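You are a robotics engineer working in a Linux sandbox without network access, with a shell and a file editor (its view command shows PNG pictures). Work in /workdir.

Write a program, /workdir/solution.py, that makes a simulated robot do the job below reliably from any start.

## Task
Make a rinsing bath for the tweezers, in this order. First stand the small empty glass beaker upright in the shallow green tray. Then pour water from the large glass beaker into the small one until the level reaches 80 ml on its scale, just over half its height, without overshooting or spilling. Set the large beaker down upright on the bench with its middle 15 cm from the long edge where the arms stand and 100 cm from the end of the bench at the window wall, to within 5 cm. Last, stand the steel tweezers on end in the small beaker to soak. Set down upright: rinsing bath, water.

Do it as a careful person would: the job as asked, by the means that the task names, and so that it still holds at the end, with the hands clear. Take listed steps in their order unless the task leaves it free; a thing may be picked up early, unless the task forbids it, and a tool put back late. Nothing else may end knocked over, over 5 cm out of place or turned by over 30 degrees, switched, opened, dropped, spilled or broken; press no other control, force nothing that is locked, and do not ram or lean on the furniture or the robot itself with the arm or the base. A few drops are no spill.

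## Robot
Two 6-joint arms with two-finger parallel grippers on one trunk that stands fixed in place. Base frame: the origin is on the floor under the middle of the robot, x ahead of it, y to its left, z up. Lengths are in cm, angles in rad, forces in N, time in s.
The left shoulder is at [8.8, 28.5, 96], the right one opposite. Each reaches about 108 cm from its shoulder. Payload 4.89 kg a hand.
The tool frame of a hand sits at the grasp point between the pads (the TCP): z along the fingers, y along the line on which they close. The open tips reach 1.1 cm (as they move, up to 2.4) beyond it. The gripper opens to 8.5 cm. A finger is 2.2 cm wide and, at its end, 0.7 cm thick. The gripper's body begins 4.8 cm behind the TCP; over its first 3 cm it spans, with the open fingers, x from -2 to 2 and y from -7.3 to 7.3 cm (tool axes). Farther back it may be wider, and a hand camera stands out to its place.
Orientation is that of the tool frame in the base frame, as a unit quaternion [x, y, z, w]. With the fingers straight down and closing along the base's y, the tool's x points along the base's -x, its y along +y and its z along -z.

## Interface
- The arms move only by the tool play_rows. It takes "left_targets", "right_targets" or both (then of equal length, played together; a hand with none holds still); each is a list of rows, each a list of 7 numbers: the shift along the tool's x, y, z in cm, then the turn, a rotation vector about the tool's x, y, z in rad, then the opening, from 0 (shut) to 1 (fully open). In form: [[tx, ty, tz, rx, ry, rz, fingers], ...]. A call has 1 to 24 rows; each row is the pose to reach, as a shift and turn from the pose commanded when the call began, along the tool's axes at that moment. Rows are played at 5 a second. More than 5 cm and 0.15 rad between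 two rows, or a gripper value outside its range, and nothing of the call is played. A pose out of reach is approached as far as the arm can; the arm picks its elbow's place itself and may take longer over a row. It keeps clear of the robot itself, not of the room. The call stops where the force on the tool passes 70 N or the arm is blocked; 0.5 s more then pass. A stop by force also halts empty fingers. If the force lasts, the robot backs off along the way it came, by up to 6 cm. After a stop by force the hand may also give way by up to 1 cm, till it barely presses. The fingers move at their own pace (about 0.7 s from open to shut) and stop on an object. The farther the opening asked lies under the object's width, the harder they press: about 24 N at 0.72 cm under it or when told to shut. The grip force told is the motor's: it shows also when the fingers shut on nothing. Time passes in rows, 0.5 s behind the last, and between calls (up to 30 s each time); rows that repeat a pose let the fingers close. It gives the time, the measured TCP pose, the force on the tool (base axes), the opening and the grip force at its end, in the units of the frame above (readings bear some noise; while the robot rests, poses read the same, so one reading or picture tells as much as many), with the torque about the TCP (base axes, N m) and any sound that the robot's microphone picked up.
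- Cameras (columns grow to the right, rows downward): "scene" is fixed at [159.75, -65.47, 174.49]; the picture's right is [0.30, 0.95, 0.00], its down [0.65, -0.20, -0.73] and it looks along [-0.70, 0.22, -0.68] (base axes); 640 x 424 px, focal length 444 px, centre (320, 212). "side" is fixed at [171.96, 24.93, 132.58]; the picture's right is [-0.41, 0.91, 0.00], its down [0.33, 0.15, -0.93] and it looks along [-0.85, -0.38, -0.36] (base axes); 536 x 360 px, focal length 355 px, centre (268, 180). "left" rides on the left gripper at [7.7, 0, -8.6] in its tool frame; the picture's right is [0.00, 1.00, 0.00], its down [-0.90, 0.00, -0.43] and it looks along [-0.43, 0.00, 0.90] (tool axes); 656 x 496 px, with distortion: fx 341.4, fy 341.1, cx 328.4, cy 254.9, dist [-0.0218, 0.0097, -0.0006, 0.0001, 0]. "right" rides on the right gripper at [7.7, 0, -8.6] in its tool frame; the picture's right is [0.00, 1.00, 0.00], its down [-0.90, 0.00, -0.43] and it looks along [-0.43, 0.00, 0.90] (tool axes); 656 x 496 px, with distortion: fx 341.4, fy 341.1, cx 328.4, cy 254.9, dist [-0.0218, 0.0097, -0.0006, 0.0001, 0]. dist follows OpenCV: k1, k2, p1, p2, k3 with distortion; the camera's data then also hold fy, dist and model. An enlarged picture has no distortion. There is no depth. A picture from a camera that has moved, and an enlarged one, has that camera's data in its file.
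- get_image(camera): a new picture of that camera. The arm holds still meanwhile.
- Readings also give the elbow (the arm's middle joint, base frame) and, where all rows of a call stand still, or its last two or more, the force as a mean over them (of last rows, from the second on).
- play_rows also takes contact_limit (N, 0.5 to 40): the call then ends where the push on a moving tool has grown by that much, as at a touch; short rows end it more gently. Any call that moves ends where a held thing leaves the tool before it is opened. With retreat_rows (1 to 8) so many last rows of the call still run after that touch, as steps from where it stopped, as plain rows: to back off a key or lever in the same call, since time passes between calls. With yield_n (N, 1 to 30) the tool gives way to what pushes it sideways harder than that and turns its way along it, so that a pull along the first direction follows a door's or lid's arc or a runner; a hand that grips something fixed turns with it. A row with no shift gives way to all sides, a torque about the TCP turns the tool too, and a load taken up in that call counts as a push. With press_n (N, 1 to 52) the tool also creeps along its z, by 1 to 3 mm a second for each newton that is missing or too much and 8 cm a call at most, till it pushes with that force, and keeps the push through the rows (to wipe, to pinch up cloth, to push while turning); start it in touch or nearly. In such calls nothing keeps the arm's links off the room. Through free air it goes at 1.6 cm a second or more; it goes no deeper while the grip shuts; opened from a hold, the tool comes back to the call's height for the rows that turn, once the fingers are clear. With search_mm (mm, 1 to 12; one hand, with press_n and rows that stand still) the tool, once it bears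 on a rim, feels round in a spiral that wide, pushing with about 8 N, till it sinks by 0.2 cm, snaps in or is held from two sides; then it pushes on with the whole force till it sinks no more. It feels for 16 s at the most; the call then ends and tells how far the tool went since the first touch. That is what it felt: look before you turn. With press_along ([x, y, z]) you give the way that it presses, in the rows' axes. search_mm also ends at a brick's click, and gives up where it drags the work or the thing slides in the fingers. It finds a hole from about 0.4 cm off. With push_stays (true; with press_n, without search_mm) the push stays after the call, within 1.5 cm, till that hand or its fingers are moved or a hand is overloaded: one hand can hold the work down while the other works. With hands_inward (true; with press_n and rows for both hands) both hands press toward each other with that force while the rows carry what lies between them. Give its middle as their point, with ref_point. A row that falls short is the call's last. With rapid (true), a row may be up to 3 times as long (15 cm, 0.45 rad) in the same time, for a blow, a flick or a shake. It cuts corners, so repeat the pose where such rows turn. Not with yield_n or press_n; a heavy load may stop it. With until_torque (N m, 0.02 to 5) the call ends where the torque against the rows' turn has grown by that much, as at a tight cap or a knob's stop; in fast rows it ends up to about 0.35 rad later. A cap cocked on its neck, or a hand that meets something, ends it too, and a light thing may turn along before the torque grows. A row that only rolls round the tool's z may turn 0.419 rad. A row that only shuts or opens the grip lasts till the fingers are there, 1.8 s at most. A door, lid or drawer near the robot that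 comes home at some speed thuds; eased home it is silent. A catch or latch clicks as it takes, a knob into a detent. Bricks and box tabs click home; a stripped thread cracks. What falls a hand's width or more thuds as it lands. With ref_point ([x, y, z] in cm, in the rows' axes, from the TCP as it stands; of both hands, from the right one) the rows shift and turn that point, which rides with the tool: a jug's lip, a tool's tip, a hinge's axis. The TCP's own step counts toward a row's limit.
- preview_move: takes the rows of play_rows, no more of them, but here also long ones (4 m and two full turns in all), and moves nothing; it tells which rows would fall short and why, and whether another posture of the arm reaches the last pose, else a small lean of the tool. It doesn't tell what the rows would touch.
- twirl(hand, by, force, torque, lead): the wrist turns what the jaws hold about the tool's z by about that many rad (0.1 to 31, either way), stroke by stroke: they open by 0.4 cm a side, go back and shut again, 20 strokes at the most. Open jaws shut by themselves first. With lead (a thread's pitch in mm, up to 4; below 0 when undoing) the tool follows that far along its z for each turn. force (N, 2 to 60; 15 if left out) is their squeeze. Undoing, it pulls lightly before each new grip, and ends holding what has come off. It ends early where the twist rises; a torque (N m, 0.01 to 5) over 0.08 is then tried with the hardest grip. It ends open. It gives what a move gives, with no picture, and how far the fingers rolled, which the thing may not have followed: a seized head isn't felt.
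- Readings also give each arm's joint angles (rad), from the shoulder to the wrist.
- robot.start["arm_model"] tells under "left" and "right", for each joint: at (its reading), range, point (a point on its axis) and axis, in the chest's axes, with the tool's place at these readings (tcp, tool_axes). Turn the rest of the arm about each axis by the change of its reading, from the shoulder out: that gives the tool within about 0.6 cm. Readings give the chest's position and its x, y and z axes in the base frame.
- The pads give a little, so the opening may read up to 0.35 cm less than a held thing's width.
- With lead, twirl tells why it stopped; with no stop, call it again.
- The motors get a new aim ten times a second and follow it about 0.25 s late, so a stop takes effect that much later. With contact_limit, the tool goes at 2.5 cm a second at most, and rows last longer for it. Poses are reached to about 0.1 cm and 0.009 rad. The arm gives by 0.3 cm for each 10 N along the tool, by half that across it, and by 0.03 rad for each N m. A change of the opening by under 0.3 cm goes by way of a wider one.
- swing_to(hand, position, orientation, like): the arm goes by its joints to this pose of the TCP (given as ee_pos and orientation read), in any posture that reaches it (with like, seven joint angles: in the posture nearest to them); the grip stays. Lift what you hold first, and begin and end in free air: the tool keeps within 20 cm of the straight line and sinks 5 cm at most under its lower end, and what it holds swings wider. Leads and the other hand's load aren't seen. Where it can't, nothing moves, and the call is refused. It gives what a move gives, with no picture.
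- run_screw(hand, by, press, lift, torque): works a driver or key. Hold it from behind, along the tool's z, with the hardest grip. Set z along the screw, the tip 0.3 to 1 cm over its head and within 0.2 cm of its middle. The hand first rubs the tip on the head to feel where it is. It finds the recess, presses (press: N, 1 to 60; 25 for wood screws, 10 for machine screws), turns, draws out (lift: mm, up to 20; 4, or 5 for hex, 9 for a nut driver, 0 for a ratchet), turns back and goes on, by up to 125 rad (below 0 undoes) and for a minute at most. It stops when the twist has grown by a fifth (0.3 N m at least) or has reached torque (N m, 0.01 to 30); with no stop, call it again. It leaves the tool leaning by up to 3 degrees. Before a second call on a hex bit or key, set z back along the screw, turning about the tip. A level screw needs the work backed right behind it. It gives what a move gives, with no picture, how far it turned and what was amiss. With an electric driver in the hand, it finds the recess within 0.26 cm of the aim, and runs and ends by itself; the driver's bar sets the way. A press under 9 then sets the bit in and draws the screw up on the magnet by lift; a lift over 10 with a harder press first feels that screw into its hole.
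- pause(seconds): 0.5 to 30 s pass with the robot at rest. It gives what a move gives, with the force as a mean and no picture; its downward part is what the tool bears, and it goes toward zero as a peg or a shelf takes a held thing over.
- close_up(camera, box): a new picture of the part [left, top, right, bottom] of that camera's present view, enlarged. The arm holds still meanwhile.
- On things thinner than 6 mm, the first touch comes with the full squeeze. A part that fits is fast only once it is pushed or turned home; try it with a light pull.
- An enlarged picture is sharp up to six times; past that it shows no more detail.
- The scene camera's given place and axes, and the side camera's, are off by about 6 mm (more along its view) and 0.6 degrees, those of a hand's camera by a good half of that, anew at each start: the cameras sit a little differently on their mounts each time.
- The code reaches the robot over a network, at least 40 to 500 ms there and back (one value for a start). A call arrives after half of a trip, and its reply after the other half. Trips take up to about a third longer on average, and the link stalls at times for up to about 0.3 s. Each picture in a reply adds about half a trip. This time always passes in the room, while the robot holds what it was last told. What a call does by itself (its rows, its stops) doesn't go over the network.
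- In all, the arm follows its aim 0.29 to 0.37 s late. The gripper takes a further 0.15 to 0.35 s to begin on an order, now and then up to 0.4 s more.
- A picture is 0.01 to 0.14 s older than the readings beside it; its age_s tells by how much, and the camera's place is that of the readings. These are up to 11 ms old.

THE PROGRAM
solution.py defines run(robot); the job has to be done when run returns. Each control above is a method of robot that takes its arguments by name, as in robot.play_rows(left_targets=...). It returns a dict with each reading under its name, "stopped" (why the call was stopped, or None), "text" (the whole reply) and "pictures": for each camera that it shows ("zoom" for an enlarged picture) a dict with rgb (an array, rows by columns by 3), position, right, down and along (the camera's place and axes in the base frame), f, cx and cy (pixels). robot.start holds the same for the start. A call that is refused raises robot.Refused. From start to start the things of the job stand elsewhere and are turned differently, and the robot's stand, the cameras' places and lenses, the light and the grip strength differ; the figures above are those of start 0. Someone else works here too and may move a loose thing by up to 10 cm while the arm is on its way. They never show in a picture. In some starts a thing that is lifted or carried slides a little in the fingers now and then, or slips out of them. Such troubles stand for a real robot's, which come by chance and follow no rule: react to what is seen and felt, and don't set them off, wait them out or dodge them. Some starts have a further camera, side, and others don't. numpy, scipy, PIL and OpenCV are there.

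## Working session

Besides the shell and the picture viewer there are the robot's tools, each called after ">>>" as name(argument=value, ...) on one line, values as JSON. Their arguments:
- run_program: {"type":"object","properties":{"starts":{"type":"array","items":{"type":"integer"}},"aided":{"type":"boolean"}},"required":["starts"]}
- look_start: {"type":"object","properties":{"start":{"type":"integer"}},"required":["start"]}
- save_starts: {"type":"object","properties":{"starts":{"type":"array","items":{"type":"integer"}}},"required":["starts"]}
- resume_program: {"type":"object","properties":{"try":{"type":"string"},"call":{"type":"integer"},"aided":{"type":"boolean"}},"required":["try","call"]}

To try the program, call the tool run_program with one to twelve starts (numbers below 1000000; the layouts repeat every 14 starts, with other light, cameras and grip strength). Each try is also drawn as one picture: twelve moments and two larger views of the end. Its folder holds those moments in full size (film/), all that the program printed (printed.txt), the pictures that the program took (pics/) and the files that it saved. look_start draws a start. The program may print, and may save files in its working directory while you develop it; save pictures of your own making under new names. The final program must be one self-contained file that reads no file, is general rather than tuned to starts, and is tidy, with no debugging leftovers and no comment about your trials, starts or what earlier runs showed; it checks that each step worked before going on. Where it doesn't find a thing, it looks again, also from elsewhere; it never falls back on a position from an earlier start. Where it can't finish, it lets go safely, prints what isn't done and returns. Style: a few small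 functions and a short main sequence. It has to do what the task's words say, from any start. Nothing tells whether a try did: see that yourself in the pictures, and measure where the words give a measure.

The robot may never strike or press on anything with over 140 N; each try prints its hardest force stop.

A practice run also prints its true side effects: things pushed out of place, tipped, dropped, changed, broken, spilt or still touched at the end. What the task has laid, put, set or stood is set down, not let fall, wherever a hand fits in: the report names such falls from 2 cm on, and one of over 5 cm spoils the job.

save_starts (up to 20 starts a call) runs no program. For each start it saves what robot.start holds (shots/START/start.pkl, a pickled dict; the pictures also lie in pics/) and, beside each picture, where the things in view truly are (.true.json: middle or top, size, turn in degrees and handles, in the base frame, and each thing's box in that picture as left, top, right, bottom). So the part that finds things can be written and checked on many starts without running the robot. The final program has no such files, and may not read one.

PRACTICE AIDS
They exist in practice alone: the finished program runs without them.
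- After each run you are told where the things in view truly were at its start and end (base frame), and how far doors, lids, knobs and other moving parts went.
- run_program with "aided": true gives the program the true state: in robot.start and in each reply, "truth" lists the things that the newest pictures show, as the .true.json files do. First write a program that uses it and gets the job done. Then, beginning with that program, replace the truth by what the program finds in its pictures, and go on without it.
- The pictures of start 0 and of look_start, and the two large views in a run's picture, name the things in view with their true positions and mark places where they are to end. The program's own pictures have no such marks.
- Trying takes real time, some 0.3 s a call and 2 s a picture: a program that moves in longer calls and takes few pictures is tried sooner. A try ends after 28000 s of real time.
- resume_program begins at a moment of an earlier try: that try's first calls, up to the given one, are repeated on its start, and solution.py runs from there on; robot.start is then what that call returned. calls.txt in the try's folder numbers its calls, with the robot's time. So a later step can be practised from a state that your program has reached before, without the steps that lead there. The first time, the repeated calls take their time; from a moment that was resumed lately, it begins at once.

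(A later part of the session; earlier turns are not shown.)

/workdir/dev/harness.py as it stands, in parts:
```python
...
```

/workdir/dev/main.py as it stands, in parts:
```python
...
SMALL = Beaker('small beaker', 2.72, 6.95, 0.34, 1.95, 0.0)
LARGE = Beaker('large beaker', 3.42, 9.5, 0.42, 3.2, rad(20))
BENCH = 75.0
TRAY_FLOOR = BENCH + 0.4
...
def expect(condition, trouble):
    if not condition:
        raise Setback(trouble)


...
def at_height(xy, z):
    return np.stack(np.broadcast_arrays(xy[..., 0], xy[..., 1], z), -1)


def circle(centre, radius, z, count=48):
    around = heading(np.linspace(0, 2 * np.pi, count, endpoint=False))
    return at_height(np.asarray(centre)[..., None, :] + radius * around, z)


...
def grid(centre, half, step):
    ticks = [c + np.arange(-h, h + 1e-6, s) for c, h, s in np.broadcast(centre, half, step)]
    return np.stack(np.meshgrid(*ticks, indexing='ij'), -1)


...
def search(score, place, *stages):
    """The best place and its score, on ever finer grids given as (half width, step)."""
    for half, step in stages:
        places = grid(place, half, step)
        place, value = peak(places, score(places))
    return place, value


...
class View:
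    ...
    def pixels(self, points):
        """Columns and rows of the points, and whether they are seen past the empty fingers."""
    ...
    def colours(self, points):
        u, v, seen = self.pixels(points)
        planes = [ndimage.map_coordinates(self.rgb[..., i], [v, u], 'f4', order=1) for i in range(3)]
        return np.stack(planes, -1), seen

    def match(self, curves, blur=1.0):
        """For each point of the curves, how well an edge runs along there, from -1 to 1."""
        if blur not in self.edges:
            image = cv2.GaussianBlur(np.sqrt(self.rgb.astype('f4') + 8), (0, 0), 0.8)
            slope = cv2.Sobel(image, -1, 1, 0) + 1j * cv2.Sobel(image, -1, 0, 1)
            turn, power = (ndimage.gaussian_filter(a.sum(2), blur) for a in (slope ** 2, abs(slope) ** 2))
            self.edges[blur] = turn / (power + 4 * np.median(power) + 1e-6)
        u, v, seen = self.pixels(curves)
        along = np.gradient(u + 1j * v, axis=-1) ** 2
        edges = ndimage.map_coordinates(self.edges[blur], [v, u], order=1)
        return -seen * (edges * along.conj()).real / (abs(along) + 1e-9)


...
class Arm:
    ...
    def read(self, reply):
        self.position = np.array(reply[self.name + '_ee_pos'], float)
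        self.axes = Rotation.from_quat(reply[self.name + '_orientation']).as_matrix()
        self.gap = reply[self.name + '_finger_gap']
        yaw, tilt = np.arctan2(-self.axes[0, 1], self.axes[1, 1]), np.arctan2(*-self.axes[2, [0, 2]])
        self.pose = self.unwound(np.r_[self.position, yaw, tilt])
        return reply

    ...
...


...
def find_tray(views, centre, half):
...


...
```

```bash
        return self.feel(self.pose + np.linspace(0, 1, count)[1:, None] * way, force)

    def grip(self, opening):
        self.opening = opening
        self.play([self.pose] * 2)

    def park(self):
        self.travel(np.array([42, 48 * self.side, 108, 0, 0], float))

    def look(self, points=None):
        """A new view; given points, an enlarged one that takes them in."""
        gap = None if self.hold else self.gap
        if points is None:
            return View(self.robot.get_image(camera=self.name)['pictures'][self.name], self.mount, gap)
        position, axes = self.first_place
        whole = View(self.first_picture, self.mount)
        u, v, _ = whole.pixels((points - self.position) @ self.axes @ axes.T + position)
        size = np.array(whole.rgb.shape[1::-1])
        half = np.minimum(size, size * max(np.ptp(u) / size[0], np.ptp(v) / size[1], 0.25)) / 2
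        middle = np.clip([(u.min() + u.max()) / 2, (v.min() + v.max()) / 2], half, size - half)
        box = [int(c) for c in (*(middle - half), *(middle + half))]
        return View(self.robot.close_up(camera=self.name, box=box)['pictures']['zoom'], self.mount, gap)

    def look_from(self, pose, points=None):
        self.travel(pose)
        return self.look(points)

    def choose(self, options, clutter=None):
        """The index of the first option (a list of poses) in reach among those with most room."""
        room = [1.5 if clutter is None else min(1.5, *(clearance(p, 8.5 * self.opening, clutter) for p in poses))
                for poses in options]
        note('room', np.round(room, 1))  #D
        for i in np.argsort(-np.round(room, 1), kind='stable'):
            if room[i] > -1 and self.reaches([above(options[i][0], max(TRAVEL, options[i][0][2])), *options[i]]):
                note('chose', i)  #D
                return i
        raise Setback(f'the {self.name} hand finds no free way to its work')

    def set_down(self, pose):
        """Lowers the held thing till it stands, at about that pose, and lets go."""
        self.travel(above(pose, pose[2] + 2.5), 0.5)
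        touched = self.feel_to(above(pose, pose[2] - 1.5), 0.2)
        note('set down', touched, self.pose[2] - pose[2], self.gap)  #D
        self.grip(1.0)
        self.hold = None
        self.go(above(self.pose), 0.4)
        return touched

    def back_off(self):
        """Puts what the hand holds back where it came from, and gets out of the way."""
        if self.hold:
            self.set_down(self.source)
        self.park()


# ---------------------------------------------------------------- finding things

class Bench:
    """The bench's front corner at the window wall, and the directions of its edges."""

    def __init__(self, views):
        self.corner, self.inward, self.along = max(
            (self.front_edge(views, angle) for angle in rad(np.arange(-6, 6.1, 0.5))), key=lambda e: e[0])[1:]
        ticks = np.arange(-110, 0, 0.25)[::-1]
        strip = at_height(self.place(np.arange(1, 6, 0.5), ticks[:, None]), BENCH)
        light = np.min([np.where(seen, rgb.mean(-1), np.inf).min(1)
                        for rgb, seen in (view.colours(strip) for view in views)], 0)
        seen = np.isfinite(light)
        expect(seen.sum() > 120, "the bench's edge is not in sight")
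        dark = light < 1.8 * np.median(light[seen][:100])
        last = np.argmax(np.cumsum(seen * (2 * dark - 1)))
        expect(seen[last:last + 12].all(), "the bench's end is not in sight")
        self.corner = self.place(0, ticks[last] - 0.5)

    @staticmethod
    def front_edge(views, angle):
        """The strongest step from the light floor to the dark top at this angle."""
        inward, along, ticks = heading(angle), heading(angle - np.pi / 2), np.arange(22, 80, 0.25)
        points = at_height(ticks[:, None, None] * inward + np.arange(-70, 70.0)[:, None] * along, BENCH)
        light = np.hstack([np.where(seen, np.log(rgb.mean(-1) + 5), np.nan)
                           for rgb, seen in (view.colours(points) for view in views)])
        steps = np.nansum(np.clip(light[:-4] - light[4:], -0.4, 0.4), 1)
        offset, strength = peak(ticks[2:-2], ndimage.uniform_filter1d(steps, 3))
        return strength, offset * inward, inward, along

    def place(self, from_edge, from_end):
        return self.corner + np.multiply.outer(from_edge, self.inward) + np.multiply.outer(from_end, self.along)


def beaker_score(views, kind, xy, floor, blur):
    rim, foot = circle(xy, kind.radius, floor + kind.height), circle(xy, kind.radius - 0.08, floor)
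    total = sum(0.75 * v.match(rim, blur).mean(-1) + 0.25 * v.match(foot, blur).mean(-1) for v in views)
    return total / np.maximum(sum(v.pixels(rim)[2].mean(-1) for v in views), 1)


def find_beaker(scan, kind, apart_from=None):
    def score(xy):
        free = 1 if apart_from is None else np.linalg.norm(xy - apart_from, axis=-1) > 6
        return free * beaker_score(scan.views, kind, xy, BENCH, 1.0)

    xy, value = search(score, scan.centre, (scan.half, 0.3), (0.3, 0.1))
    note('find', kind.name, xy, value)  #D
    expect(value > 0.3, f'the {kind.name} is not in sight')
    return xy


def measure_beaker(view, kind, xy, floor):
    """The exact place of a beaker that a close view should show at about xy."""
    found, value = search(lambda p: beaker_score([view], kind, p, floor, 3.0), xy, (1.0, 0.05))
    note('measure', kind.name, found, found - xy, value)  #D
    expect(value > 0.45, f'the {kind.name} is not where it was seen')
    return found


def find_spout(view, kind, xy):
    angles, span = rad(np.arange(0, 360, 2.0)), rad(np.linspace(-20, 20, 21))
    bulge = kind.spout * np.exp(-abs(span / rad(13)) ** 1.5)
    out, back = (view.match(at_height(xy + (kind.radius + r[:, None]) * heading(angles[:, None] + span),
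                                      BENCH + kind.height), 2.0).mean(-1)
                 for r in (bulge, 1.12 * kind.spout - bulge))
    angle, value = peak(angles, out - back)
    note('spout', np.degrees(angle), value, (out - back)[np.cos(angles - angle) < 0.87].max())  #D
    return angle, value


def find_tray(views, centre, half):
    """The middle of the green tray: first by its colour, then by its rim."""
    xy = grid(centre, half, 0.5)
    shown = [view.colours(at_height(xy, BENCH + 1)) for view in views]
    green = sum(seen * np.clip((rgb[..., 1] - rgb[..., ::2].max(-1)) / (rgb[..., 1] + 15), 0, 0.45)
                for rgb, seen in shown) / np.maximum(sum(seen for _, seen in shown), 1)
    middle, amount = peak(xy, ndimage.uniform_filter(green, 15, mode='constant'))
    side = 1 + 1j * np.linspace(-0.8, 0.8, 10)
    sides = np.array([side * 1j ** k for k in range(4)])
    sides = sides.real * TRAY_HALF[0] + 1j * sides.imag * TRAY_HALF[1]

    def score(places):
        x, y, angle = (places[..., i, None, None] for i in range(3))
        rim = x + 1j * y + sides * np.exp(1j * angle)
        rim = at_height(np.stack([rim.real, rim.imag], -1), BENCH + TRAY_HEIGHT)
        return sum(view.match(rim).mean((-1, -2)) for view in views) / len(views)

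    place, value = search(score, [*middle, 0], ([2, 2, 1.6], [0.25, 0.25, 0.08]), ([0.3, 0.3, 0.08], [0.06, 0.06, 0.016]))
    note('tray', place, value, amount)  #D
    expect(amount > 0.12 and value > 0.4, 'the tray is not in sight')
    return place[:2]


def tweezers_pattern(angle, step):
    """A filter for two bright legs that meet toward the heading, with bare bench round them."""
    xy = grid([0, 0], 7.6, step)
    along, across, end = xy @ heading(angle), abs(xy @ heading(angle + np.pi / 2)), TWEEZERS / 2
    off_leg = across - np.interp(along, [-end, end], [0.55, 0.03])
    legs = np.exp(-(off_leg / 0.16) ** 2) * (abs(along) < end)
    around = (abs(along) < end + 1.3) & (off_leg < 1.1) & ((off_leg > 0.4) | (abs(along) > end + 0.2))
    beyond = around & (off_leg < 0.3)
    return (legs / legs.sum() - 0.8 * around / around.sum() - 0.2 * beyond / beyond.sum()).astype('f4')


def find_tweezers(views, centre, half, step, angles):
    """The middle of the lying tweezers and the heading from their tips to their joint."""
    xy = grid(centre, half, step)
    ridges = count = 0
    for view in views:
        rgb, seen = view.colours(at_height(xy, BENCH + 0.6))
        ground = ndimage.grey_opening(rgb.min(-1), int(0.8 / step))
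        ridges, count = ridges + seen * np.clip((rgb.min(-1) - ground) / (ground + 10), 0, 1), count + seen
    ridges = (ridges / np.maximum(count, 1)).astype('f4')
    fits = [(*peak(xy, cv2.filter2D(ridges, -1, tweezers_pattern(a, step), borderType=cv2.BORDER_CONSTANT)), a)
            for a in angles]
    middle, value, angle = max(fits, key=lambda fit: fit[1])
    note('tweezers', middle, np.degrees(angle), value)  #D
    expect(value > 0.45, 'the tweezers are not in sight')
    return middle, angle


def find_clutter(scan, bench):
    """Points in the room over the bench that none of the views shows to be empty."""
    xy = grid(scan.centre, scan.half + 6, 1.0)
    points = at_height(xy[..., None, :], BENCH + np.arange(1.5, 10))
    filled = ((xy - bench.corner) @ bench.inward > 0)[..., None]
    shown = [view.colours(points) for view in scan.views]
    for rgb, seen in shown:
        light = rgb.max(-1)
        filled = filled & (~seen | (light > 1.8 * np.percentile(light[seen], 35)))
    filled &= np.any([seen for _, seen in shown], 0)
    return points[np.cumprod(filled, -1) > 0]


def apart(points, xy, distance):
    return points[np.linalg.norm(points[:, :2] - xy, axis=1) > distance]


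def beaker_outline(kind):
    """Rim, foot and sides of a held beaker as its own hand's camera sees them."""
    t = np.linspace(-1, 1, 24)
    rim = [at_height(kind.radius * heading(t * np.pi / 2 + turn), 0) for turn in (0, np.pi)]
    foot = at_height(kind.radius * heading(np.pi + 1.1 * t), -kind.height)
    sides = [at_height(1.02 * kind.radius * heading(rad(a)), -kind.height * (0.65 + 0.3 * t)) for a in (-110, 110)]
    return np.array([*rim, foot, *sides])


def tweezers_outline():
    z = np.linspace(0.2, TWEEZERS - 4, 40)
    half = np.interp(z, [0, 4], [0.1, 0.4])
    return np.array([np.c_[side * half, 0 * z, z] for side in (-1, 1)])


def fit_hold(arm, view, outline, blur, name):
    """Finds how the thing sits in the fingers, where it may have shifted and turned."""
    upright = tool_axes(0, arm.hold.lean)
    origin = upright @ arm.hold.origin

    def placed(shift, points):
        x, y, z, turn = (shift[(..., i) + (None,) * (points.ndim - 1)] for i in range(4))
        ahead, up = points[..., 0], points[..., 2]
        return np.stack([x + np.cos(turn) * ahead + np.sin(turn) * up, y + points[..., 1],
                         z - np.sin(turn) * ahead + np.cos(turn) * up], -1) @ upright

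    def score(shift):
        curves = arm.position + placed(shift, origin + outline) @ arm.axes.T
        return view.match(curves, blur).mean((-1, -2)) - 0.2 * abs(shift[..., 3])

    shift, value = search(score, np.zeros(4), ([1.2, 0.15, 1.8, 0.3], [0.15, 0.15, 0.15, 0.02]),
                          ([0.15, 0.15, 0.15, 0.02], [0.05, 0.05, 0.05, 0.005]))
    note('hold', name, shift[:3], np.degrees(shift[3]), value)  #D
    expect(value > 0.0, f'the {arm.name} hand does not hold the {name}')
    return Hold(placed(shift, origin), arm.hold.lean + shift[3])


def find_surface(view, xy, radius, heights, blur):
    """The height of a water surface, by its near and far edge, and how well they show."""
    rings = circle(xy, radius, heights[:, None], 72)
    facing = (rings[0, :, :2] - xy) @ (view.eye[:2] - xy) / radius / np.linalg.norm(view.eye[:2] - xy)
    return peak(heights, view.match(rings, blur)[:, abs(facing) > 0.35].mean(1))


def water_kept(tip):
    """The ml that stay in the large beaker when it is tipped that far."""
    x = np.linspace(-3.4, 3.4, 201)
    depth = np.maximum(9.3 - np.multiply.outer(np.tan(tip), 3.4 - x), 0)
    return (2 * np.sqrt(np.maximum(3.4 ** 2 - x * x, 0)) * depth).sum(-1) * (x[1] - x[0])


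def tip_to_keep(water):
    tips = rad(np.arange(85, 20, -0.5))
    return np.interp(water, water_kept(tips), tips)


# ---------------------------------------------------------------- parts of the steps

def scan_bench(arm, bench, attempt):
    """Looks over the arm's part of the bench from two sides; from other places at each attempt."""
    centre = bench.place(16, 92 - 26 * arm.side + (0, 0, 14, -14)[attempt])
    yaws = arm.side * rad([15, -65]) + rad((0, 35, -20, 20)[attempt])
    views = [arm.look_from(view_pose(at_height(centre, BENCH), yaw, rad(15), 42)) for yaw in yaws]
    return SimpleNamespace(views=views, centre=centre, half=np.array([21.0, 30.0]))


def look_down_at(arm, kind, xy, floor):
    """A close view into a beaker, and the beaker's exact place."""
    rim = floor + kind.height
    poses = [view_pose(at_height(xy, rim), yaw, rad(8), 21) for yaw in (arm.pose[3], *rad([-30, 60, -110, 110]))]
    view = arm.look_from(poses[arm.choose([[pose] for pose in poses])], cylinder(xy, kind.radius + 2, floor, rim))
    return view, measure_beaker(view, kind, xy, floor)


def take_beaker(arm, kind, xy, clutter):
    """Grips a beaker across its spout and lifts it; gives the ml of water in it."""
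    view, xy = look_down_at(arm, kind, xy, BENCH)
    spout, distinct = find_spout(view, kind, xy)
    expect(kind is SMALL or distinct > 0.35, "the large beaker's spout is not clear to see")
    hold = Hold(tool_axes(0, kind.lean).T @ (0, 0, kind.depth), kind.lean)
    yaws = spout + rad([0, 8, -8] if kind is LARGE else [0, 180, 25, -25, 155, -155, 50, -50, 130, -130])
    rim = BENCH + kind.height
    yaw = yaws[arm.choose([[carry_pose(hold, at_height(xy, rim), yaw)] for yaw in yaws],
                          apart(clutter, xy, kind.radius + 2))]
    hover = above(carry_pose(hold, at_height(xy, rim), yaw))
    view = arm.look_from(hover, cylinder(xy, kind.radius + 1.5, BENCH, rim))
    xy = (xy + measure_beaker(view, kind, xy, BENCH)) / 2
    grasp = carry_pose(hold, at_height(xy, rim), yaw)
    expect(not arm.feel_to(grasp, 0.5), f'the hand met something on its way to the {kind.name}')
    arm.go(grasp)
    view = arm.look()
    view.gap = None
    arm.grip(2 * kind.radius / 8.5 - 0.12)
    note('grip', arm.gap)  #D
    if abs(arm.gap - 2.05 * kind.radius) > 0.5:
        arm.grip(1.0)
        raise Setback(f'the fingers missed the {kind.name}')
    arm.hold, arm.source = hold, grasp
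    depth, value = find_surface(view, xy, kind.radius - 0.09, BENCH + np.arange(1.5, 8, 0.02), 2.0)
    note('water', depth - BENCH, value)  #D
    arm.go(above(grasp), 0.3)
    check_hold(arm, kind)
    return np.pi * 3.4 ** 2 * (depth - BENCH - 0.2)


def check_hold(arm, kind):
    expect(abs(arm.gap - 2.05 * kind.radius) < 0.5, f'the {kind.name} has slipped')
    fit_hold(arm, arm.look(), beaker_outline(kind), 2.0, kind.name)


def pour_pose(hold, bath, yaw, tip):
    """The lip moves in over the bath's middle as the beaker tips; its wall stays off the rim."""
    steep = max(tip, rad(48))
    ahead, rise = (np.interp(tip, [0, rad(48)], ends) for ends in ([-4.35, 0.1], [3.0, 0.0]))
    z = BATH_RIM + (0.4 + 2.95 * np.cos(steep)) / np.sin(steep) + rise
    return carry_pose(hold, at_height(bath + ahead * heading(yaw), z), yaw, tip, (3.9, 0, 0))


def tip_beaker(arm, bath, yaw, tip, rows, stay=0):
    start = arm.hold.lean - arm.pose[4]
    ease = (1 - np.cos(np.pi * np.minimum(np.arange(1, rows + stay + 1) / rows, 1))) / 2
    arm.play([pour_pose(arm.hold, bath, yaw, t) for t in start + ease * (tip - start)])


def look_at_bath(arm, bath):
    """A close view of the bath from the side, and where its rim shows in it."""
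    view = arm.look(cylinder(bath, SMALL.radius + 2, TRAY_FLOOR - 0.5, BATH_RIM + 2))
    xy, value = search(lambda p: view.match(circle(p, SMALL.radius, BATH_RIM, 60), 3.0).mean(-1), bath, (0.9, 0.05))
    note('bath', xy - bath, value)  #D
    expect(value > 0.3, 'the small beaker is not where it was stood')
    return view, xy


def read_level(arm, bath, low, high):
    view, xy = look_at_bath(arm, bath)
    z, value = find_surface(view, xy, 2.58, BATH_BOTTOM + np.arange(low, high, 0.5) / ML_PER_CM, 3.0)
    note('level', (z - BATH_BOTTOM) * ML_PER_CM, value)  #D
    return (z - BATH_BOTTOM) * ML_PER_CM


def side_view(arm, target, yaws, distance):
    poses = [view_pose(target, yaw, rad(63), distance) for yaw in yaws]
    return poses[arm.choose([[pose] for pose in poses])]


# ---------------------------------------------------------------- the steps

def survey(left, right, job, attempt):
    views = {arm: [arm.look_from(view_pose(np.array([47, 38 * arm.side, BENCH]), 0, rad(5 + 6 * attempt), 55))]
             for arm in (left, right)}
    edge = Bench.front_edge(views[left] + views[right], 0)[1][0]
    views[left].append(left.look_from(view_pose(np.array([edge + 14, 50, BENCH]), 0, rad(20), 55)))
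    bench = Bench(views[left] + views[right])
    for arm in (right, left):
        views[arm] += scan_bench(arm, bench, 0).views
        arm.mount = calibrate([arm.first_picture] + [view.picture for view in views[arm]])
        note('mount', arm.mount)  #D
        if arm is right:
            arm.park()
    job.bench = Bench([View(view.picture, arm.mount, arm.gap) for arm in views for view in views[arm]])
    note('bench', job.bench.corner, job.bench.inward)  #D


def stand_small_beaker(left, right, job, attempt):
    scan = scan_bench(left, job.bench, attempt)
    large = find_beaker(scan, LARGE)
    small, tray = find_beaker(scan, SMALL, large), find_tray(scan.views, scan.centre, scan.half)
    clutter = np.vstack([find_clutter(scan, job.bench), cylinder(large, LARGE.radius, BENCH, BENCH + LARGE.height)])
    take_beaker(left, SMALL, small, clutter)
    yaws = left.pose[3] + rad([0, 30, -30, 60, -60, 90, -90])
    yaw = yaws[left.choose([[carry_pose(left.hold, at_height(tray, BATH_RIM), yaw)] for yaw in yaws],
                           apart(clutter, tray, 8))]
    left.travel(above(carry_pose(left.hold, at_height(tray, BATH_RIM), yaw)), 0.6)
    tray = find_tray([left.look()], tray, 14)
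    check_hold(left, SMALL)
    expect(left.set_down(carry_pose(left.hold, at_height(tray, BATH_RIM), yaw)), 'the small beaker met no floor')
    job.bath = look_down_at(left, SMALL, tray, TRAY_FLOOR)[1]


def pour_water(left, right, job, attempt):
    scan = scan_bench(left, job.bench, attempt)
    if attempt:
        job.bath = look_down_at(left, SMALL, find_beaker(scan, SMALL, find_beaker(scan, LARGE)), TRAY_FLOOR)[1]
    bath = job.bath
    job.clutter = np.vstack([apart(find_clutter(scan, job.bench), bath, 8), cylinder(bath, SMALL.radius, BENCH, BATH_RIM),
                             cylinder(bath, 6.5, BENCH, BENCH + TRAY_HEIGHT)])
    water = job.level + take_beaker(left, LARGE, find_beaker(scan, LARGE, bath), job.clutter)
    watch = side_view(right, at_height(bath, BATH_RIM - 2.5), rad([15, 30, 45, 0, 60, 180, 165]), 26)
    yaws = (watch[3] + rad([75, 90, 105, 60])) % np.pi
    yaw = yaws[left.choose([[pour_pose(left.hold, bath, yaw, rad(tip)) for tip in (0, 48, 75)] for yaw in yaws])]
    left.travel(above(pour_pose(left.hold, bath, yaw, 0)), 0.5)
    right.travel(watch)
    look_at_bath(right, bath)
    check_hold(left, LARGE)
    left.go(pour_pose(left.hold, bath, yaw, 0), 0.4)
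    try:
        tip_beaker(left, bath, yaw, tip_to_keep(water - job.level) - rad(7), 20)
        check_hold(left, LARGE)
        extra = 0.0
        for _ in range(6):
            aim = LEVEL + 1 if job.level > 45 else 64
            tip = tip_to_keep(water - aim) + extra
            tip_beaker(left, bath, yaw, tip, 8 if job.level else 14, 10)
            tip = left.hold.lean - left.pose[4]
            look_at_bath(right, bath)  #D
            tip_beaker(left, bath, yaw, tip, 1, 3)
            tip_beaker(left, bath, yaw, tip - rad(10), 5, 14)
            job.level = read_level(right, bath, max(job.level - 3, aim - 30), aim + 20)
            note('portion', np.degrees(tip), aim, job.level, water)  #D
            check_hold(left, LARGE)
            if job.level > LEVEL - 2:
                break
            extra = tip - tip_to_keep(water - job.level)
    finally:
        tip_beaker(left, bath, yaw, 0, 18)
    read_level(right, bath, 50, 110)  #D
    expect(job.level > LEVEL - 2, 'the level stays too low')
    print(f'The level stands at {job.level:.0f} ml.')
    right.park()


def set_large_beaker_down(left, right, job, attempt):
    goal = job.bench.place(*GOAL)
    if not left.hold:
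        scan = scan_bench(left, job.bench, attempt)
        take_beaker(left, LARGE, find_beaker(scan, LARGE, job.bath), job.clutter)
    rim = BENCH + LARGE.height
    yaws = left.pose[3] + rad([0, -30, -60, -90, -120, 30, -150])
    yaw = yaws[left.choose([[carry_pose(left.hold, at_height(goal, rim), yaw)] for yaw in yaws], job.clutter)]
    left.travel(above(carry_pose(left.hold, at_height(goal, rim), yaw)), 0.5)
    check_hold(left, LARGE)
    expect(left.set_down(carry_pose(left.hold, at_height(goal, rim), yaw)), 'the large beaker met no bench')
    job.large = measure_beaker(left.look(cylinder(goal, 5, BENCH, rim)), LARGE, goal, BENCH)
    left.park()


def take_tweezers(arm, scan, clutter):
    """Pinches the tweezers near their joint as one holds a pencil, with a corner of the pads."""
    middle, yaw = find_tweezers(scan.views, scan.centre, scan.half + 4, 0.15, rad(np.arange(0, 360, 4.0)))
    clutter = apart(clutter, middle + 3 * heading(yaw), 3.5)
    arm.grip(0.3)
    holds = [Hold(np.array([-1.1, 0, 2.4]) + tool_axes(0, rad(90 - slope)).T @ (-0.25, 0, 1.3 - TWEEZERS), rad(90 - slope))
             for slope in (32, 24, 16, 8)]

    def grasp(hold):
        return carry_pose(hold, at_height(middle - TWEEZERS / 2 * heading(yaw), BENCH + 0.4), yaw, np.pi / 2)

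    hold = holds[arm.choose([[grasp(hold)] for hold in holds], clutter)]
    arm.grip(1.0)
    view = arm.look_from(np.r_[middle, TRAVEL, yaw, rad(-20)], circle(middle, 9, BENCH))
    middle, yaw = find_tweezers([view], middle, 9, 0.06, yaw + rad(np.arange(-6, 6.1)))
    pose = grasp(hold)
    arm.opening = 0.3
    arm.go(above(pose))
    expect(not arm.feel_to(above(pose, pose[2] + 1.2), 0.5), 'the hand met something on its way to the tweezers')
    arm.feel_to(above(pose, pose[2] - 0.8), 0.12, 3.0)
    note('touch', arm.pose[2] - pose[2])  #D
    arm.go(above(pose, arm.pose[2] + 0.25))
    arm.grip(0.0)
    note('pinch', arm.gap)  #D
    arm.hold, arm.source = hold, arm.pose
    arm.look()  #D
    arm.go(above(pose), 0.4)
    arm.look()  #D


def dip_pose(hold, bath, yaw, part):
    """The tips go from over the bath's middle (0) to its bottom (1) as the tweezers lean over."""
    ahead, z, tip = (np.interp(part, [0, 0.3, 1, 1.2], values) for values in (
        [0, 0, -1.5, -1.5], [BATH_RIM + 2.5, BATH_RIM, BATH_BOTTOM, BATH_BOTTOM - 1.5], rad([14, 14, 24, 24])))
    return carry_pose(hold, at_height(bath + ahead * heading(yaw), z), yaw, tip)


def soak_tweezers(left, right, job, attempt):
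    scan = scan_bench(right, job.bench, attempt)
    clutter = np.vstack([apart(find_clutter(scan, job.bench), job.bath, 8),
                         cylinder(job.large, LARGE.radius, BENCH, BENCH + LARGE.height),
                         cylinder(job.bath, 6.5, BENCH, BENCH + TRAY_HEIGHT)])
    take_tweezers(right, scan, clutter)
    bath = job.bath
    yaws = rad([45, 30, 60, 15, 75, 0, 90, 110, 130])
    yaw = yaws[right.choose([[dip_pose(right.hold, bath, yaw, part) for part in (0, 1)] for yaw in yaws], clutter)]
    left.travel(side_view(left, at_height(bath, BATH_RIM + 3), yaw + rad([-90, -110, -70, -130, 90, 110]), 30))
    look_at_bath(left, bath)
    region = cylinder(bath, 5, TRAY_FLOOR, BATH_RIM + 14)
    left.look(region)  #D
    start = dip_pose(right.hold, bath, yaw, 0)
    right.go(above(right.pose, start[2] + 3))
    right.go(above(start, start[2] + 3), 0.7)
    right.go(start, 0.5)
    fit_hold(right, left.look(region), tweezers_outline(), 2.0, 'tweezers')
    right.look()  #D
    touched = right.feel([dip_pose(right.hold, bath, yaw, part) for part in np.r_[0:0.8:0.05, 0.8:1.2:0.017]], 2.0)
    note('dip', touched, right.pose[:3] - dip_pose(right.hold, bath, yaw, 1)[:3])  #D
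    left.look(region)  #D
    right.grip(0.25)
    right.hold = None
    right.go(right.pose - np.r_[9 * right.axes[:, 2], 0, 0], 0.3)
    right.park()
    left.look(region)
    left.park()


STEPS = [('find the bench', survey),
         ('stand the small beaker in the tray', stand_small_beaker),
         ('pour water up to 80 ml', pour_water),
         ('set the large beaker down in its place', set_large_beaker_down),
         ('stand the tweezers in the bath', soak_tweezers)]


def run(robot):
    left, right = Arm(robot, 'left'), Arm(robot, 'right')
    job = SimpleNamespace(level=0.0)
    for number, (words, step) in enumerate(STEPS):
        for attempt in range(ATTEMPTS):
            try:
                step(left, right, job, attempt)
                break
            except (Setback, robot.Refused) as trouble:
                print(f'Trying to {words}: {trouble}.')
                note('SETBACK', trouble)  #D
                for arm in (left, right):
                    arm.back_off()
        else:
            print('Not done:', '; '.join(words for words, _ in STEPS[number:]) + '.')
            return
    print('The rinsing bath is made.')
E
cat > harness.py <<'E'


import pickle as _pickle, traceback as _tb
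_LOG = open('debug.txt', 'w', buffering=1)
_S = dict(n=0, t=0.0, last={}, pics=[], arms=[])
def note(*a):
    with np.printoptions(precision=2, suppress=True, linewidth=200):
        print('%3d %6.1f' % (_S['n'], _S['t']), *[round(float(x), 2) if isinstance(x, (float, np.floating)) else x for x in a], file=_LOG)
class _Proxy:
    def __init__(s, robot):
        s._r = robot; s.start = robot.start; s.Refused = robot.Refused; s._truth(robot.start)
    def _truth(s, r):
        for t in r.get('truth', []) or []:
            k = t['name']
            if k in ('small rinsing beaker', 'water beaker', 'steel tweezers', 'good cell tray', 'bench back strip'):
                v = np.r_[t.get('centre', t.get('top')), t.get('yaw', 0)]
                if k not in _S['last'] or np.abs((v - _S['last'][k])*[1, 1, 1, 0.1]).max() > 0.15:
                    _S['last'][k] = v; note('   TRUTH', k, v, t.get('size'))
    def __getattr__(s, name):
        f = getattr(s._r, name)
        def call(**kw):
            r = f(**kw)
            _S['n'] += 1; _S['t'] = r.get('time', _S['t'])
            if r.get('stopped'): note('   stopped', r['stopped'])
            if name == 'preview_move' and 'every row is in reach' not in r['text']: note('   preview', r['text'][:160].replace('\n', ' '))
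            for line in r.get('text', '').split('\n'):
                if name == 'play_rows' and any(w in line.lower() for w in ('sound', 'heard', 'short', 'thud', 'slid', 'slip')): note('   text', line[:200])
            s._truth(r)
            if r.get('pictures') and name in ('get_image', 'close_up'):
                pic = next(iter(r['pictures'].values()))
                _S['pics'].append(dict(n=_S['n'], t=_S['t'], camera=kw['camera'], zoom=name == 'close_up', pic=pic, truth=r.get('truth'),
                    arms={a.name: dict(position=a.position, axes=a.axes, pose=a.pose, gap=a.gap, hold=a.hold and tuple(a.hold), mount=a.mount) for a in _S['arms']}))
            return r
        return call
_init = Arm.__init__
def _init2(self, *a):
    _init(self, *a); _S['arms'].append(self)
Arm.__init__ = _init2
_run = run
def run(robot):
    try:
        _run(_Proxy(robot))
    except Exception:
        note(_tb.format_exc()); print(_tb.format_exc()[-600:])
    note('END')
    _pickle.dump(_S['pics'], open('pics.pkl', 'wb'))
E
cat > build.sh <<'E'
#!/bin/bash
cd /workdir
if [ "$1" = final ]; then grep -v '#D$' dev/main.py > solution.py; else cat dev/main.py dev/harness.py > solution.py; fi
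python3 -c "import ast;ast.parse(open('solution.py').read())" && wc -l solution.py
E
chmod +x build.sh; ./build.sh; df -h /workdir | tail -1
cat > m.py <<'E'
import sys, pickle, glob, re
exec(open('/workdir/dev/main.py').read())
def note(*a):
    with np.printoptions(precision=2, suppress=True, linewidth=200):
        if VERBOSE: print(*[round(float(x), 2) if isinstance(x, (float, np.floating)) else x for x in a], end=' | ')
VERBOSE = True
E
cat > t10.py <<'E'
exec(open('m.py').read())
MOUNTS = pickle.load(open('mounts.pkl','rb'))
import time
ims=[]
for n in (0,1,5,9,10,11):
    L = pickle.load(open(f'/workdir/runs/008_start{n}/log.pkl','rb')); T=L['truth']
    top = T['bench back strip_top']['top']; edge, end = top[0]-13, top[1]+135
    V = lambda *ks: [View(L[k], MOUNTS[n, k.split('_')[1]], 8.5) for k in ks]
    t=time.time()
    try: b = Bench(V('over_left','over_right','work0_left','work1_left','work0_right','work1_right'))
    except Setback as e: print(n, e); continue
    print(n, (b.corner-[edge,end]).round(2), end=' ')
    scan = SimpleNamespace(views=V('work0_left','work1_left'), centre=b.place(16,66), half=np.array([21.,30.]))
    l = find_beaker(scan, LARGE); s = find_beaker(scan, SMALL, l); find_tray(scan.views, scan.centre, scan.half)
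    c1 = find_clutter(scan, b)
    scan = SimpleNamespace(views=V('work0_right','work1_right'), centre=b.place(16,118), half=np.array([21.,30.]))
    m,a = find_tweezers(scan.views, scan.centre, scan.half + 4, 0.15, rad(np.arange(0, 360, 4.0)))
    c2 = find_clutter(scan, b); print(round(time.time()-t,1))
    im = np.zeros((60,130,3),np.uint8)
    for p in sorted(np.vstack([c1,c2]).tolist(), key=lambda p:p[2]):
        i,j=int(p[0]-edge+3),int(end-p[1]-28)
        if 0<=i<60 and 0<=j<130: im[i,j]=cv2.applyColorMap(np.uint8([[(p[2]-75)*25]]),cv2.COLORMAP_JET)[0,0]
    im=cv2.resize(im,None,fx=5,fy=5,interpolation=0)
    for q,r in ((l,3.4),(s,2.7),(m+4*heading(a),1)): cv2.circle(im,(int((end-q[1]-28)*5),int((q[0]-edge+3)*5)),int(r*5),(255,255,255))
    ims.append(im)
cv2.imwrite('/workdir/v/a.png',np.vstack([np.hstack(ims[i:i+2]) for i in range(0,len(ims)-1,2)]))
E
python3 t10.py
```

```text
839 solution.py
/dev/vda        252G  1.9G   80G   3% /
0 [-0.  0.] Traceback (most recent call last):
  File "/workdir/dev/t10.py", line 14, in <module>
    l = find_beaker(scan, LARGE); s = find_beaker(scan, SMALL, l); find_tray(scan.views, scan.centre, scan.half)
  File "<string>", line 374, in find_beaker
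  File "<string>", line 85, in search
  File "<string>", line 372, in score
  File "<string>", line 365, in beaker_score
  File "<string>", line 365, in <genexpr>
  File "<string>", line 172, in match
TypeError: The numpy boolean negative, the `-` operator, is not supported, use the `~` operator or the logical_not function instead.
```

View /workdir/v/a.png

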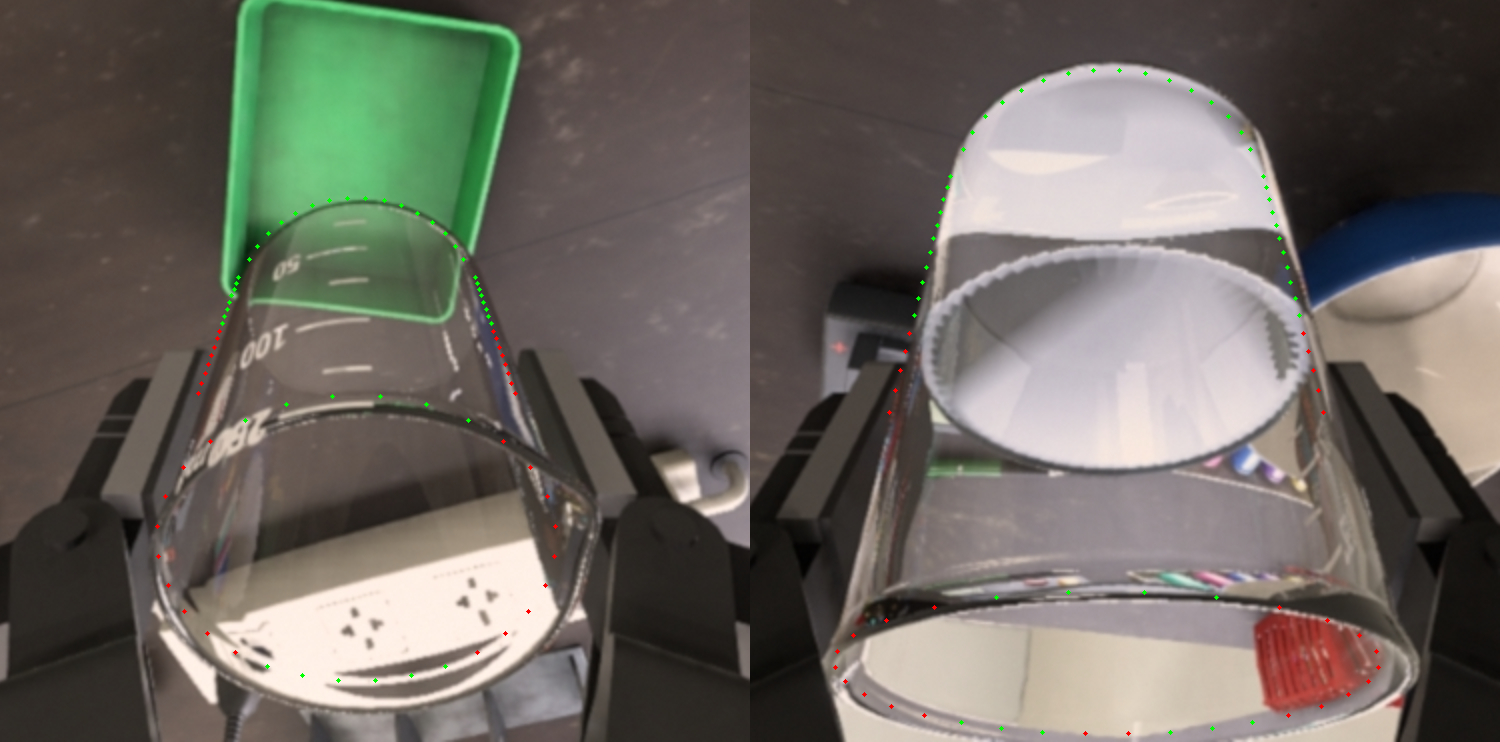

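```bash
cd /workdir/dev; sed -i 's/return -seen \* (edges \* along.conj()).real \/ (abs(along) + 1e-9)/return -(edges * along.conj()).real \/ (abs(along) + 1e-9) * seen/' main.py; python3 t10.py
```

```text
0 [-0.  0.] find large beaker [87.9 20.8] 0.63 | find small beaker [72.1 36.1] 0.64 | tray [75.75  1.94  0.22] 0.79 0.38 | tweezers [ 65.25 -39.55] 76.0 0.76 | 2.5
1 [0.25 0.  ] find large beaker [39.05  6.1 ] 0.68 | find small beaker [54.45 14.4 ] 0.51 | tray [53.01 -8.68 -0.24] 0.91 0.37 | tweezers [ 52.4  -43.25] 96.0 0.69 | 2.3
5 [-0.  0.] find large beaker [52.8 12. ] 0.68 | find small beaker [74.9 28.5] 0.42 | tray [50.38 -7.38 -1.06] 0.84 0.36 | tweezers [ 45.35 -61.3 ] 284.0 0.75 | 2.3
9 [ 0.25 -0.25] find large beaker [44.35  9.15] 0.61 | find small beaker [49.05 18.75] 0.52 | tray [32.81 -7.12 -1.01] 0.48 0.37 | tweezers [ 34.4  -25.45] 276.0 0.66 | 2.2
10 [-0.   -0.25] find large beaker [46.9  10.75] 0.64 | find small beaker [43.3  23.65] 0.53 | tray [44.   -4.44  0.56] 0.64 0.38 | tweezers [ 62.3 -35.4] 100.0 0.75 | 2.2
11 [-0.    0.25] find large beaker [36.2  10.55] 0.62 | find small beaker [32.1  19.75] 0.45 | tray [41.12 -6.44  0.93] 0.81 0.37 | tweezers [ 41.05 -54.85] 288.0 0.73 | 2.3
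```

View /workdir/v/a.png

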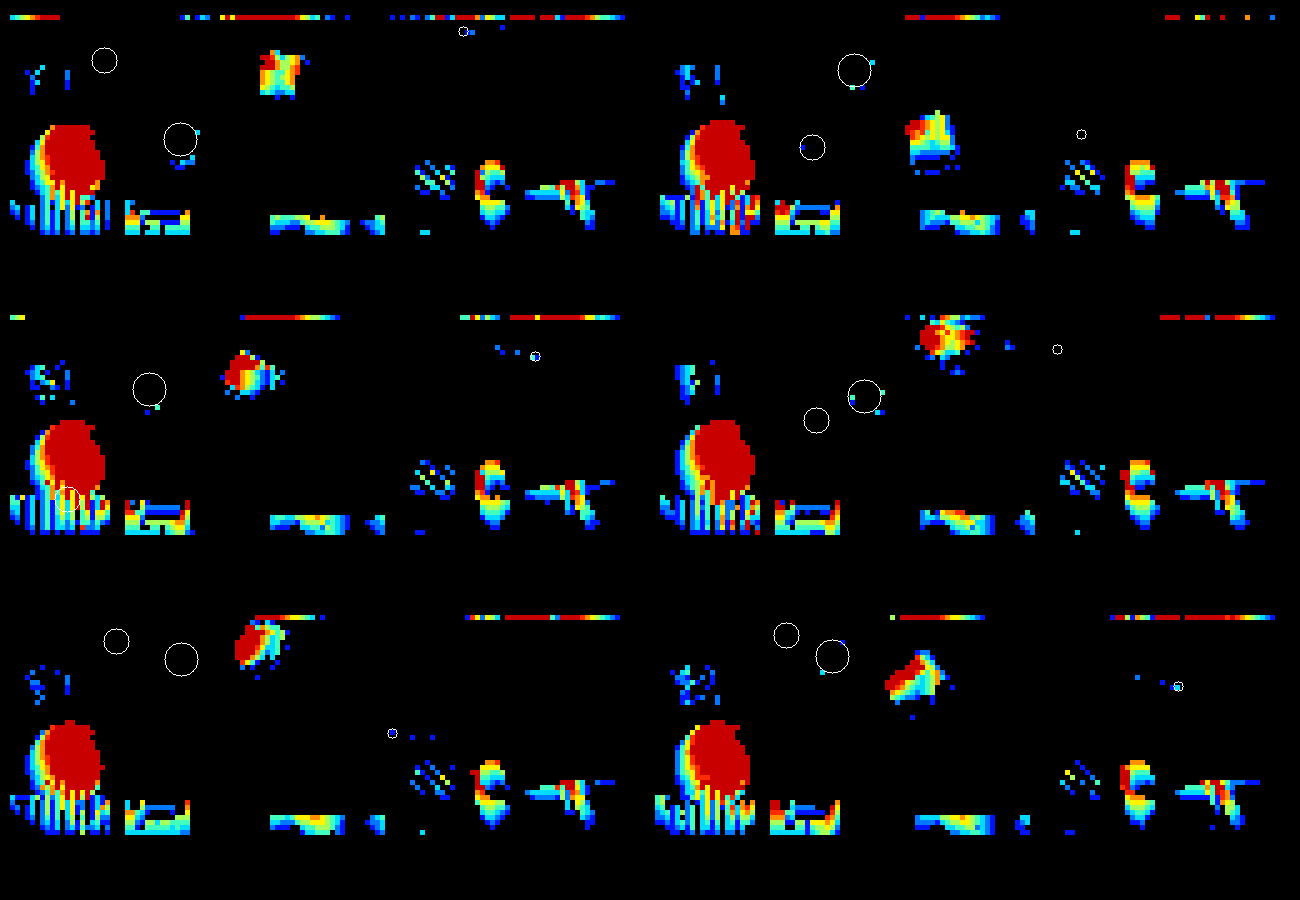

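```bash
cd /workdir/dev; python3 - <<'E'
s=open('main.py').read()
a=s.index('def beaker_score'); b=s.index('def measure_beaker')
s=s[:a]+'''def beaker_match(view, kind, xy, floor, blur):
    rim, foot = circle(xy, kind.radius, floor + kind.height), circle(xy, kind.radius - 0.08, floor)
    return 0.75 * view.match(rim, blur).mean(-1) + 0.25 * view.match(foot, blur).mean(-1)


def find_beaker(scan, kind, apart_from=None):
    """The place where the views best show a beaker's rim and foot round see-through glass."""
    def score(xy):
        total = count = 0
        for view in scan.views:
            light, seen = view.brightness(circle(xy, kind.radius, BENCH + kind.height, 16))
            total += beaker_match(view, kind, xy, BENCH, 1.0) - 0.4 * (seen * (light > 2.2)).mean(-1)
            count += seen.mean(-1)
        free = 1 if apart_from is None else np.linalg.norm(xy - apart_from, axis=-1) > 6
        return free * total / np.maximum(count, 1.3)

    xy, value = search(score, scan.centre, (scan.half, 0.3), (0.3, 0.1))
    _g = grid(scan.centre, scan.half, 0.3)  #D
    note('find', kind.name, xy, value, 'next', score(_g)[np.linalg.norm(_g - xy, axis=-1) > 6].max())  #D
    expect(value > 0.28, f'the {kind.name} is not in sight')
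    return xy


'''+s[b:]
s=s.replace("beaker_score([view], kind, p, floor, 3.0)","beaker_match(view, kind, p, floor, 3.0)")
s=s.replace('''    def match(self, curves''','''    def brightness(self, points):
        """How many times brighter than the bare bench the points look."""
        rgb, seen = self.colours(points)
        return rgb.max(-1) / np.median(self.rgb[::8, ::8].max(-1)), seen

    def match(self, curves''')
a=s.index('def find_clutter'); b=s.index('def apart(')
s=s[:a]+'''def find_clutter(scan, bench):
    """Points in the room over the bench that none of the views shows to be empty."""
    xy = grid(scan.centre, scan.half + 6, 1.0)
    points = at_height(xy[..., None, :], BENCH + np.arange(1.5, 10))
    light, seen = (np.array(a) for a in zip(*(view.brightness(points) for view in scan.views)))
    filled = (~seen | (light > 1.6)).all(0) & seen.any(0) & ((xy - bench.corner) @ bench.inward > 2)[..., None]
    return points[ndimage.binary_opening(np.cumprod(filled, -1), np.ones((2, 2, 1)))]


'''+s[b:]
open('main.py','w').write(s)
E
sed -i 's/for n in (0,1,5,9,10,11):/for n in (0,1,5,9,10,11,2,4,6,7,8,13):/; s/fx=5,fy=5/fx=4,fy=4/; s/\*5),int/*4),int/; s/\*5)),int(r\*5)/*4)),int(r*4)/; s/ims\[i:i+2\]) for i in range(0,len(ims)-1,2)/ims[i:i+3]) for i in range(0,len(ims)-2,3)/' t10.py; python3 t10.py | sed 's/find//g; s/beaker//g'
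```

```text
0 [-0.  0.]  large  [87.9 20.8] 0.63 next 0.24 |  small  [72.1 36.1] 0.64 next 0.2 | tray [75.75  1.94  0.22] 0.79 0.38 | tweezers [ 65.25 -39.55] 76.0 0.76 | 4.7
1 [0.25 0.  ]  large  [39.05  6.1 ] 0.67 next 0.23 |  small  [54.15 14.2 ] 0.51 next 0.34 | tray [53.01 -8.68 -0.24] 0.91 0.37 | tweezers [ 52.4  -43.25] 96.0 0.69 | 4.7
5 [-0.  0.]  large  [52.8 12. ] 0.68 next 0.25 |  small  [41.8 18.1] 0.41 next 0.2 | tray [50.38 -7.38 -1.06] 0.84 0.36 | tweezers [ 45.35 -61.3 ] 284.0 0.75 | 5.0
9 [ 0.25 -0.25]  large  [44.35  9.05] 0.6 next 0.26 |  small  [48.95 18.75] 0.51 next 0.22 | tray [32.81 -7.12 -1.01] 0.48 0.37 | tweezers [ 34.4  -25.45] 276.0 0.66 | 4.8
10 [-0.   -0.25]  large  [46.9  10.75] 0.65 next 0.35 |  small  [43.3  23.65] 0.53 next 0.24 | tray [44.   -4.44  0.56] 0.64 0.38 | tweezers [ 62.3 -35.4] 100.0 0.75 | 4.7
11 [-0.    0.25]  large  [36.2  10.55] 0.62 next 0.22 |  small  [32.1  19.75] 0.45 next 0.22 | tray [41.12 -6.44  0.93] 0.81 0.37 | tweezers [ 41.05 -54.85] 288.0 0.73 | 4.8
2 [0.25 0.  ]  large  [46.95  7.5 ] 0.59 next 0.29 |  small  [37.65 19.8 ] 0.49 next 0.26 | tray [ 41.18 -12.7   -1.6 ] 0.48 0.37 | tweezers [ 34.15 -33.05] 92.0 0.72 | 4.3
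4 [ 0.25 -0.25]  large  [42.05  6.15] 0.69 next 0.28 |  small  [49.75 15.15] 0.5 next 0.23 | tray [40.75 -5.95 -1.25] 0.66 0.34 | tweezers [ 46.9  -51.75] 28.0 0.69 | 4.3
6 [-0.  0.]  large  [46.1 13.3] 0.7 next 0.31 |  small  [35.9 21. ] 0.56 next 0.24 | tray [ 37.94 -14.31   0.27] 0.59 0.38 | tweezers [ 38.4  -52.15] 28.0 0.75 | 4.2
7 [-0.   -0.25]  large  [53.5  14.05] 0.69 next 0.24 |  small  [35.   21.55] 0.51 next 0.2 | tray [51.19 -6.07 -0.83] 0.93 0.34 | tweezers [ 43.6  -48.45] 72.0 0.73 | 3.6
8 [ 0.25 -0.25]  large  [54.75 17.85] 0.61 next 0.39 |  small  [39.85 25.35] 0.53 next 0.23 | tray [41.75 -1.44 -0.98] 0.76 0.35 | tweezers [ 39.7 -43.8] 300.0 0.78 | 3.5
13 [-0.   -0.25]  large  [43.1   9.05] 0.62 next 0.24 |  small  [43.3  19.95] 0.48 next 0.23 | tray [ 42.57 -12.63  -1.28] 0.76 0.4 | tweezers [ 43.8  -38.45] 160.0 0.72 | 3.6
```

View /workdir/v/a.png

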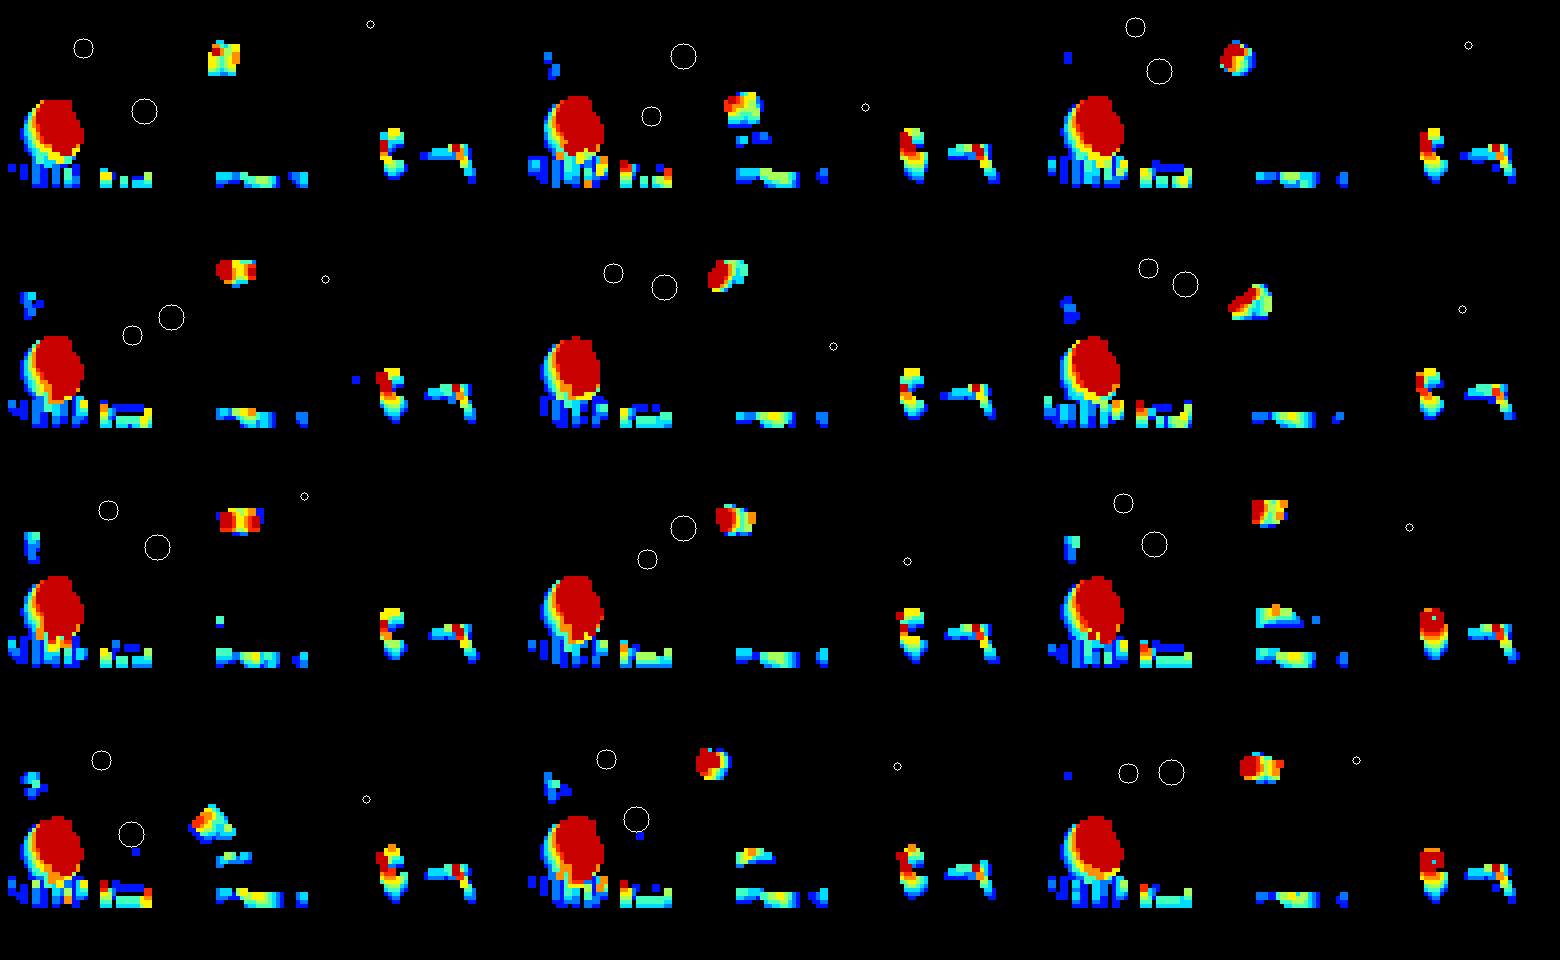

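```bash
cd /workdir/dev; python3 - <<'E'
s=open('main.py').read()
s=s.replace("""        return sum(view.match(rim).mean((-1, -2)) for view in views) / len(views)
""","""        count = sum(view.pixels(rim)[2].mean((-1, -2)) for view in views)
        return sum(view.match(rim).mean((-1, -2)) for view in views) / np.maximum(count, 1)
""")
s=s.replace("find_beaker(scan, SMALL, find_beaker(scan, LARGE)), TRAY_FLOOR)","find_tray(scan.views, scan.centre, scan.half), TRAY_FLOOR)")
open('main.py','w').write(s)
E
./build.sh
```

```text
847 solution.py
```

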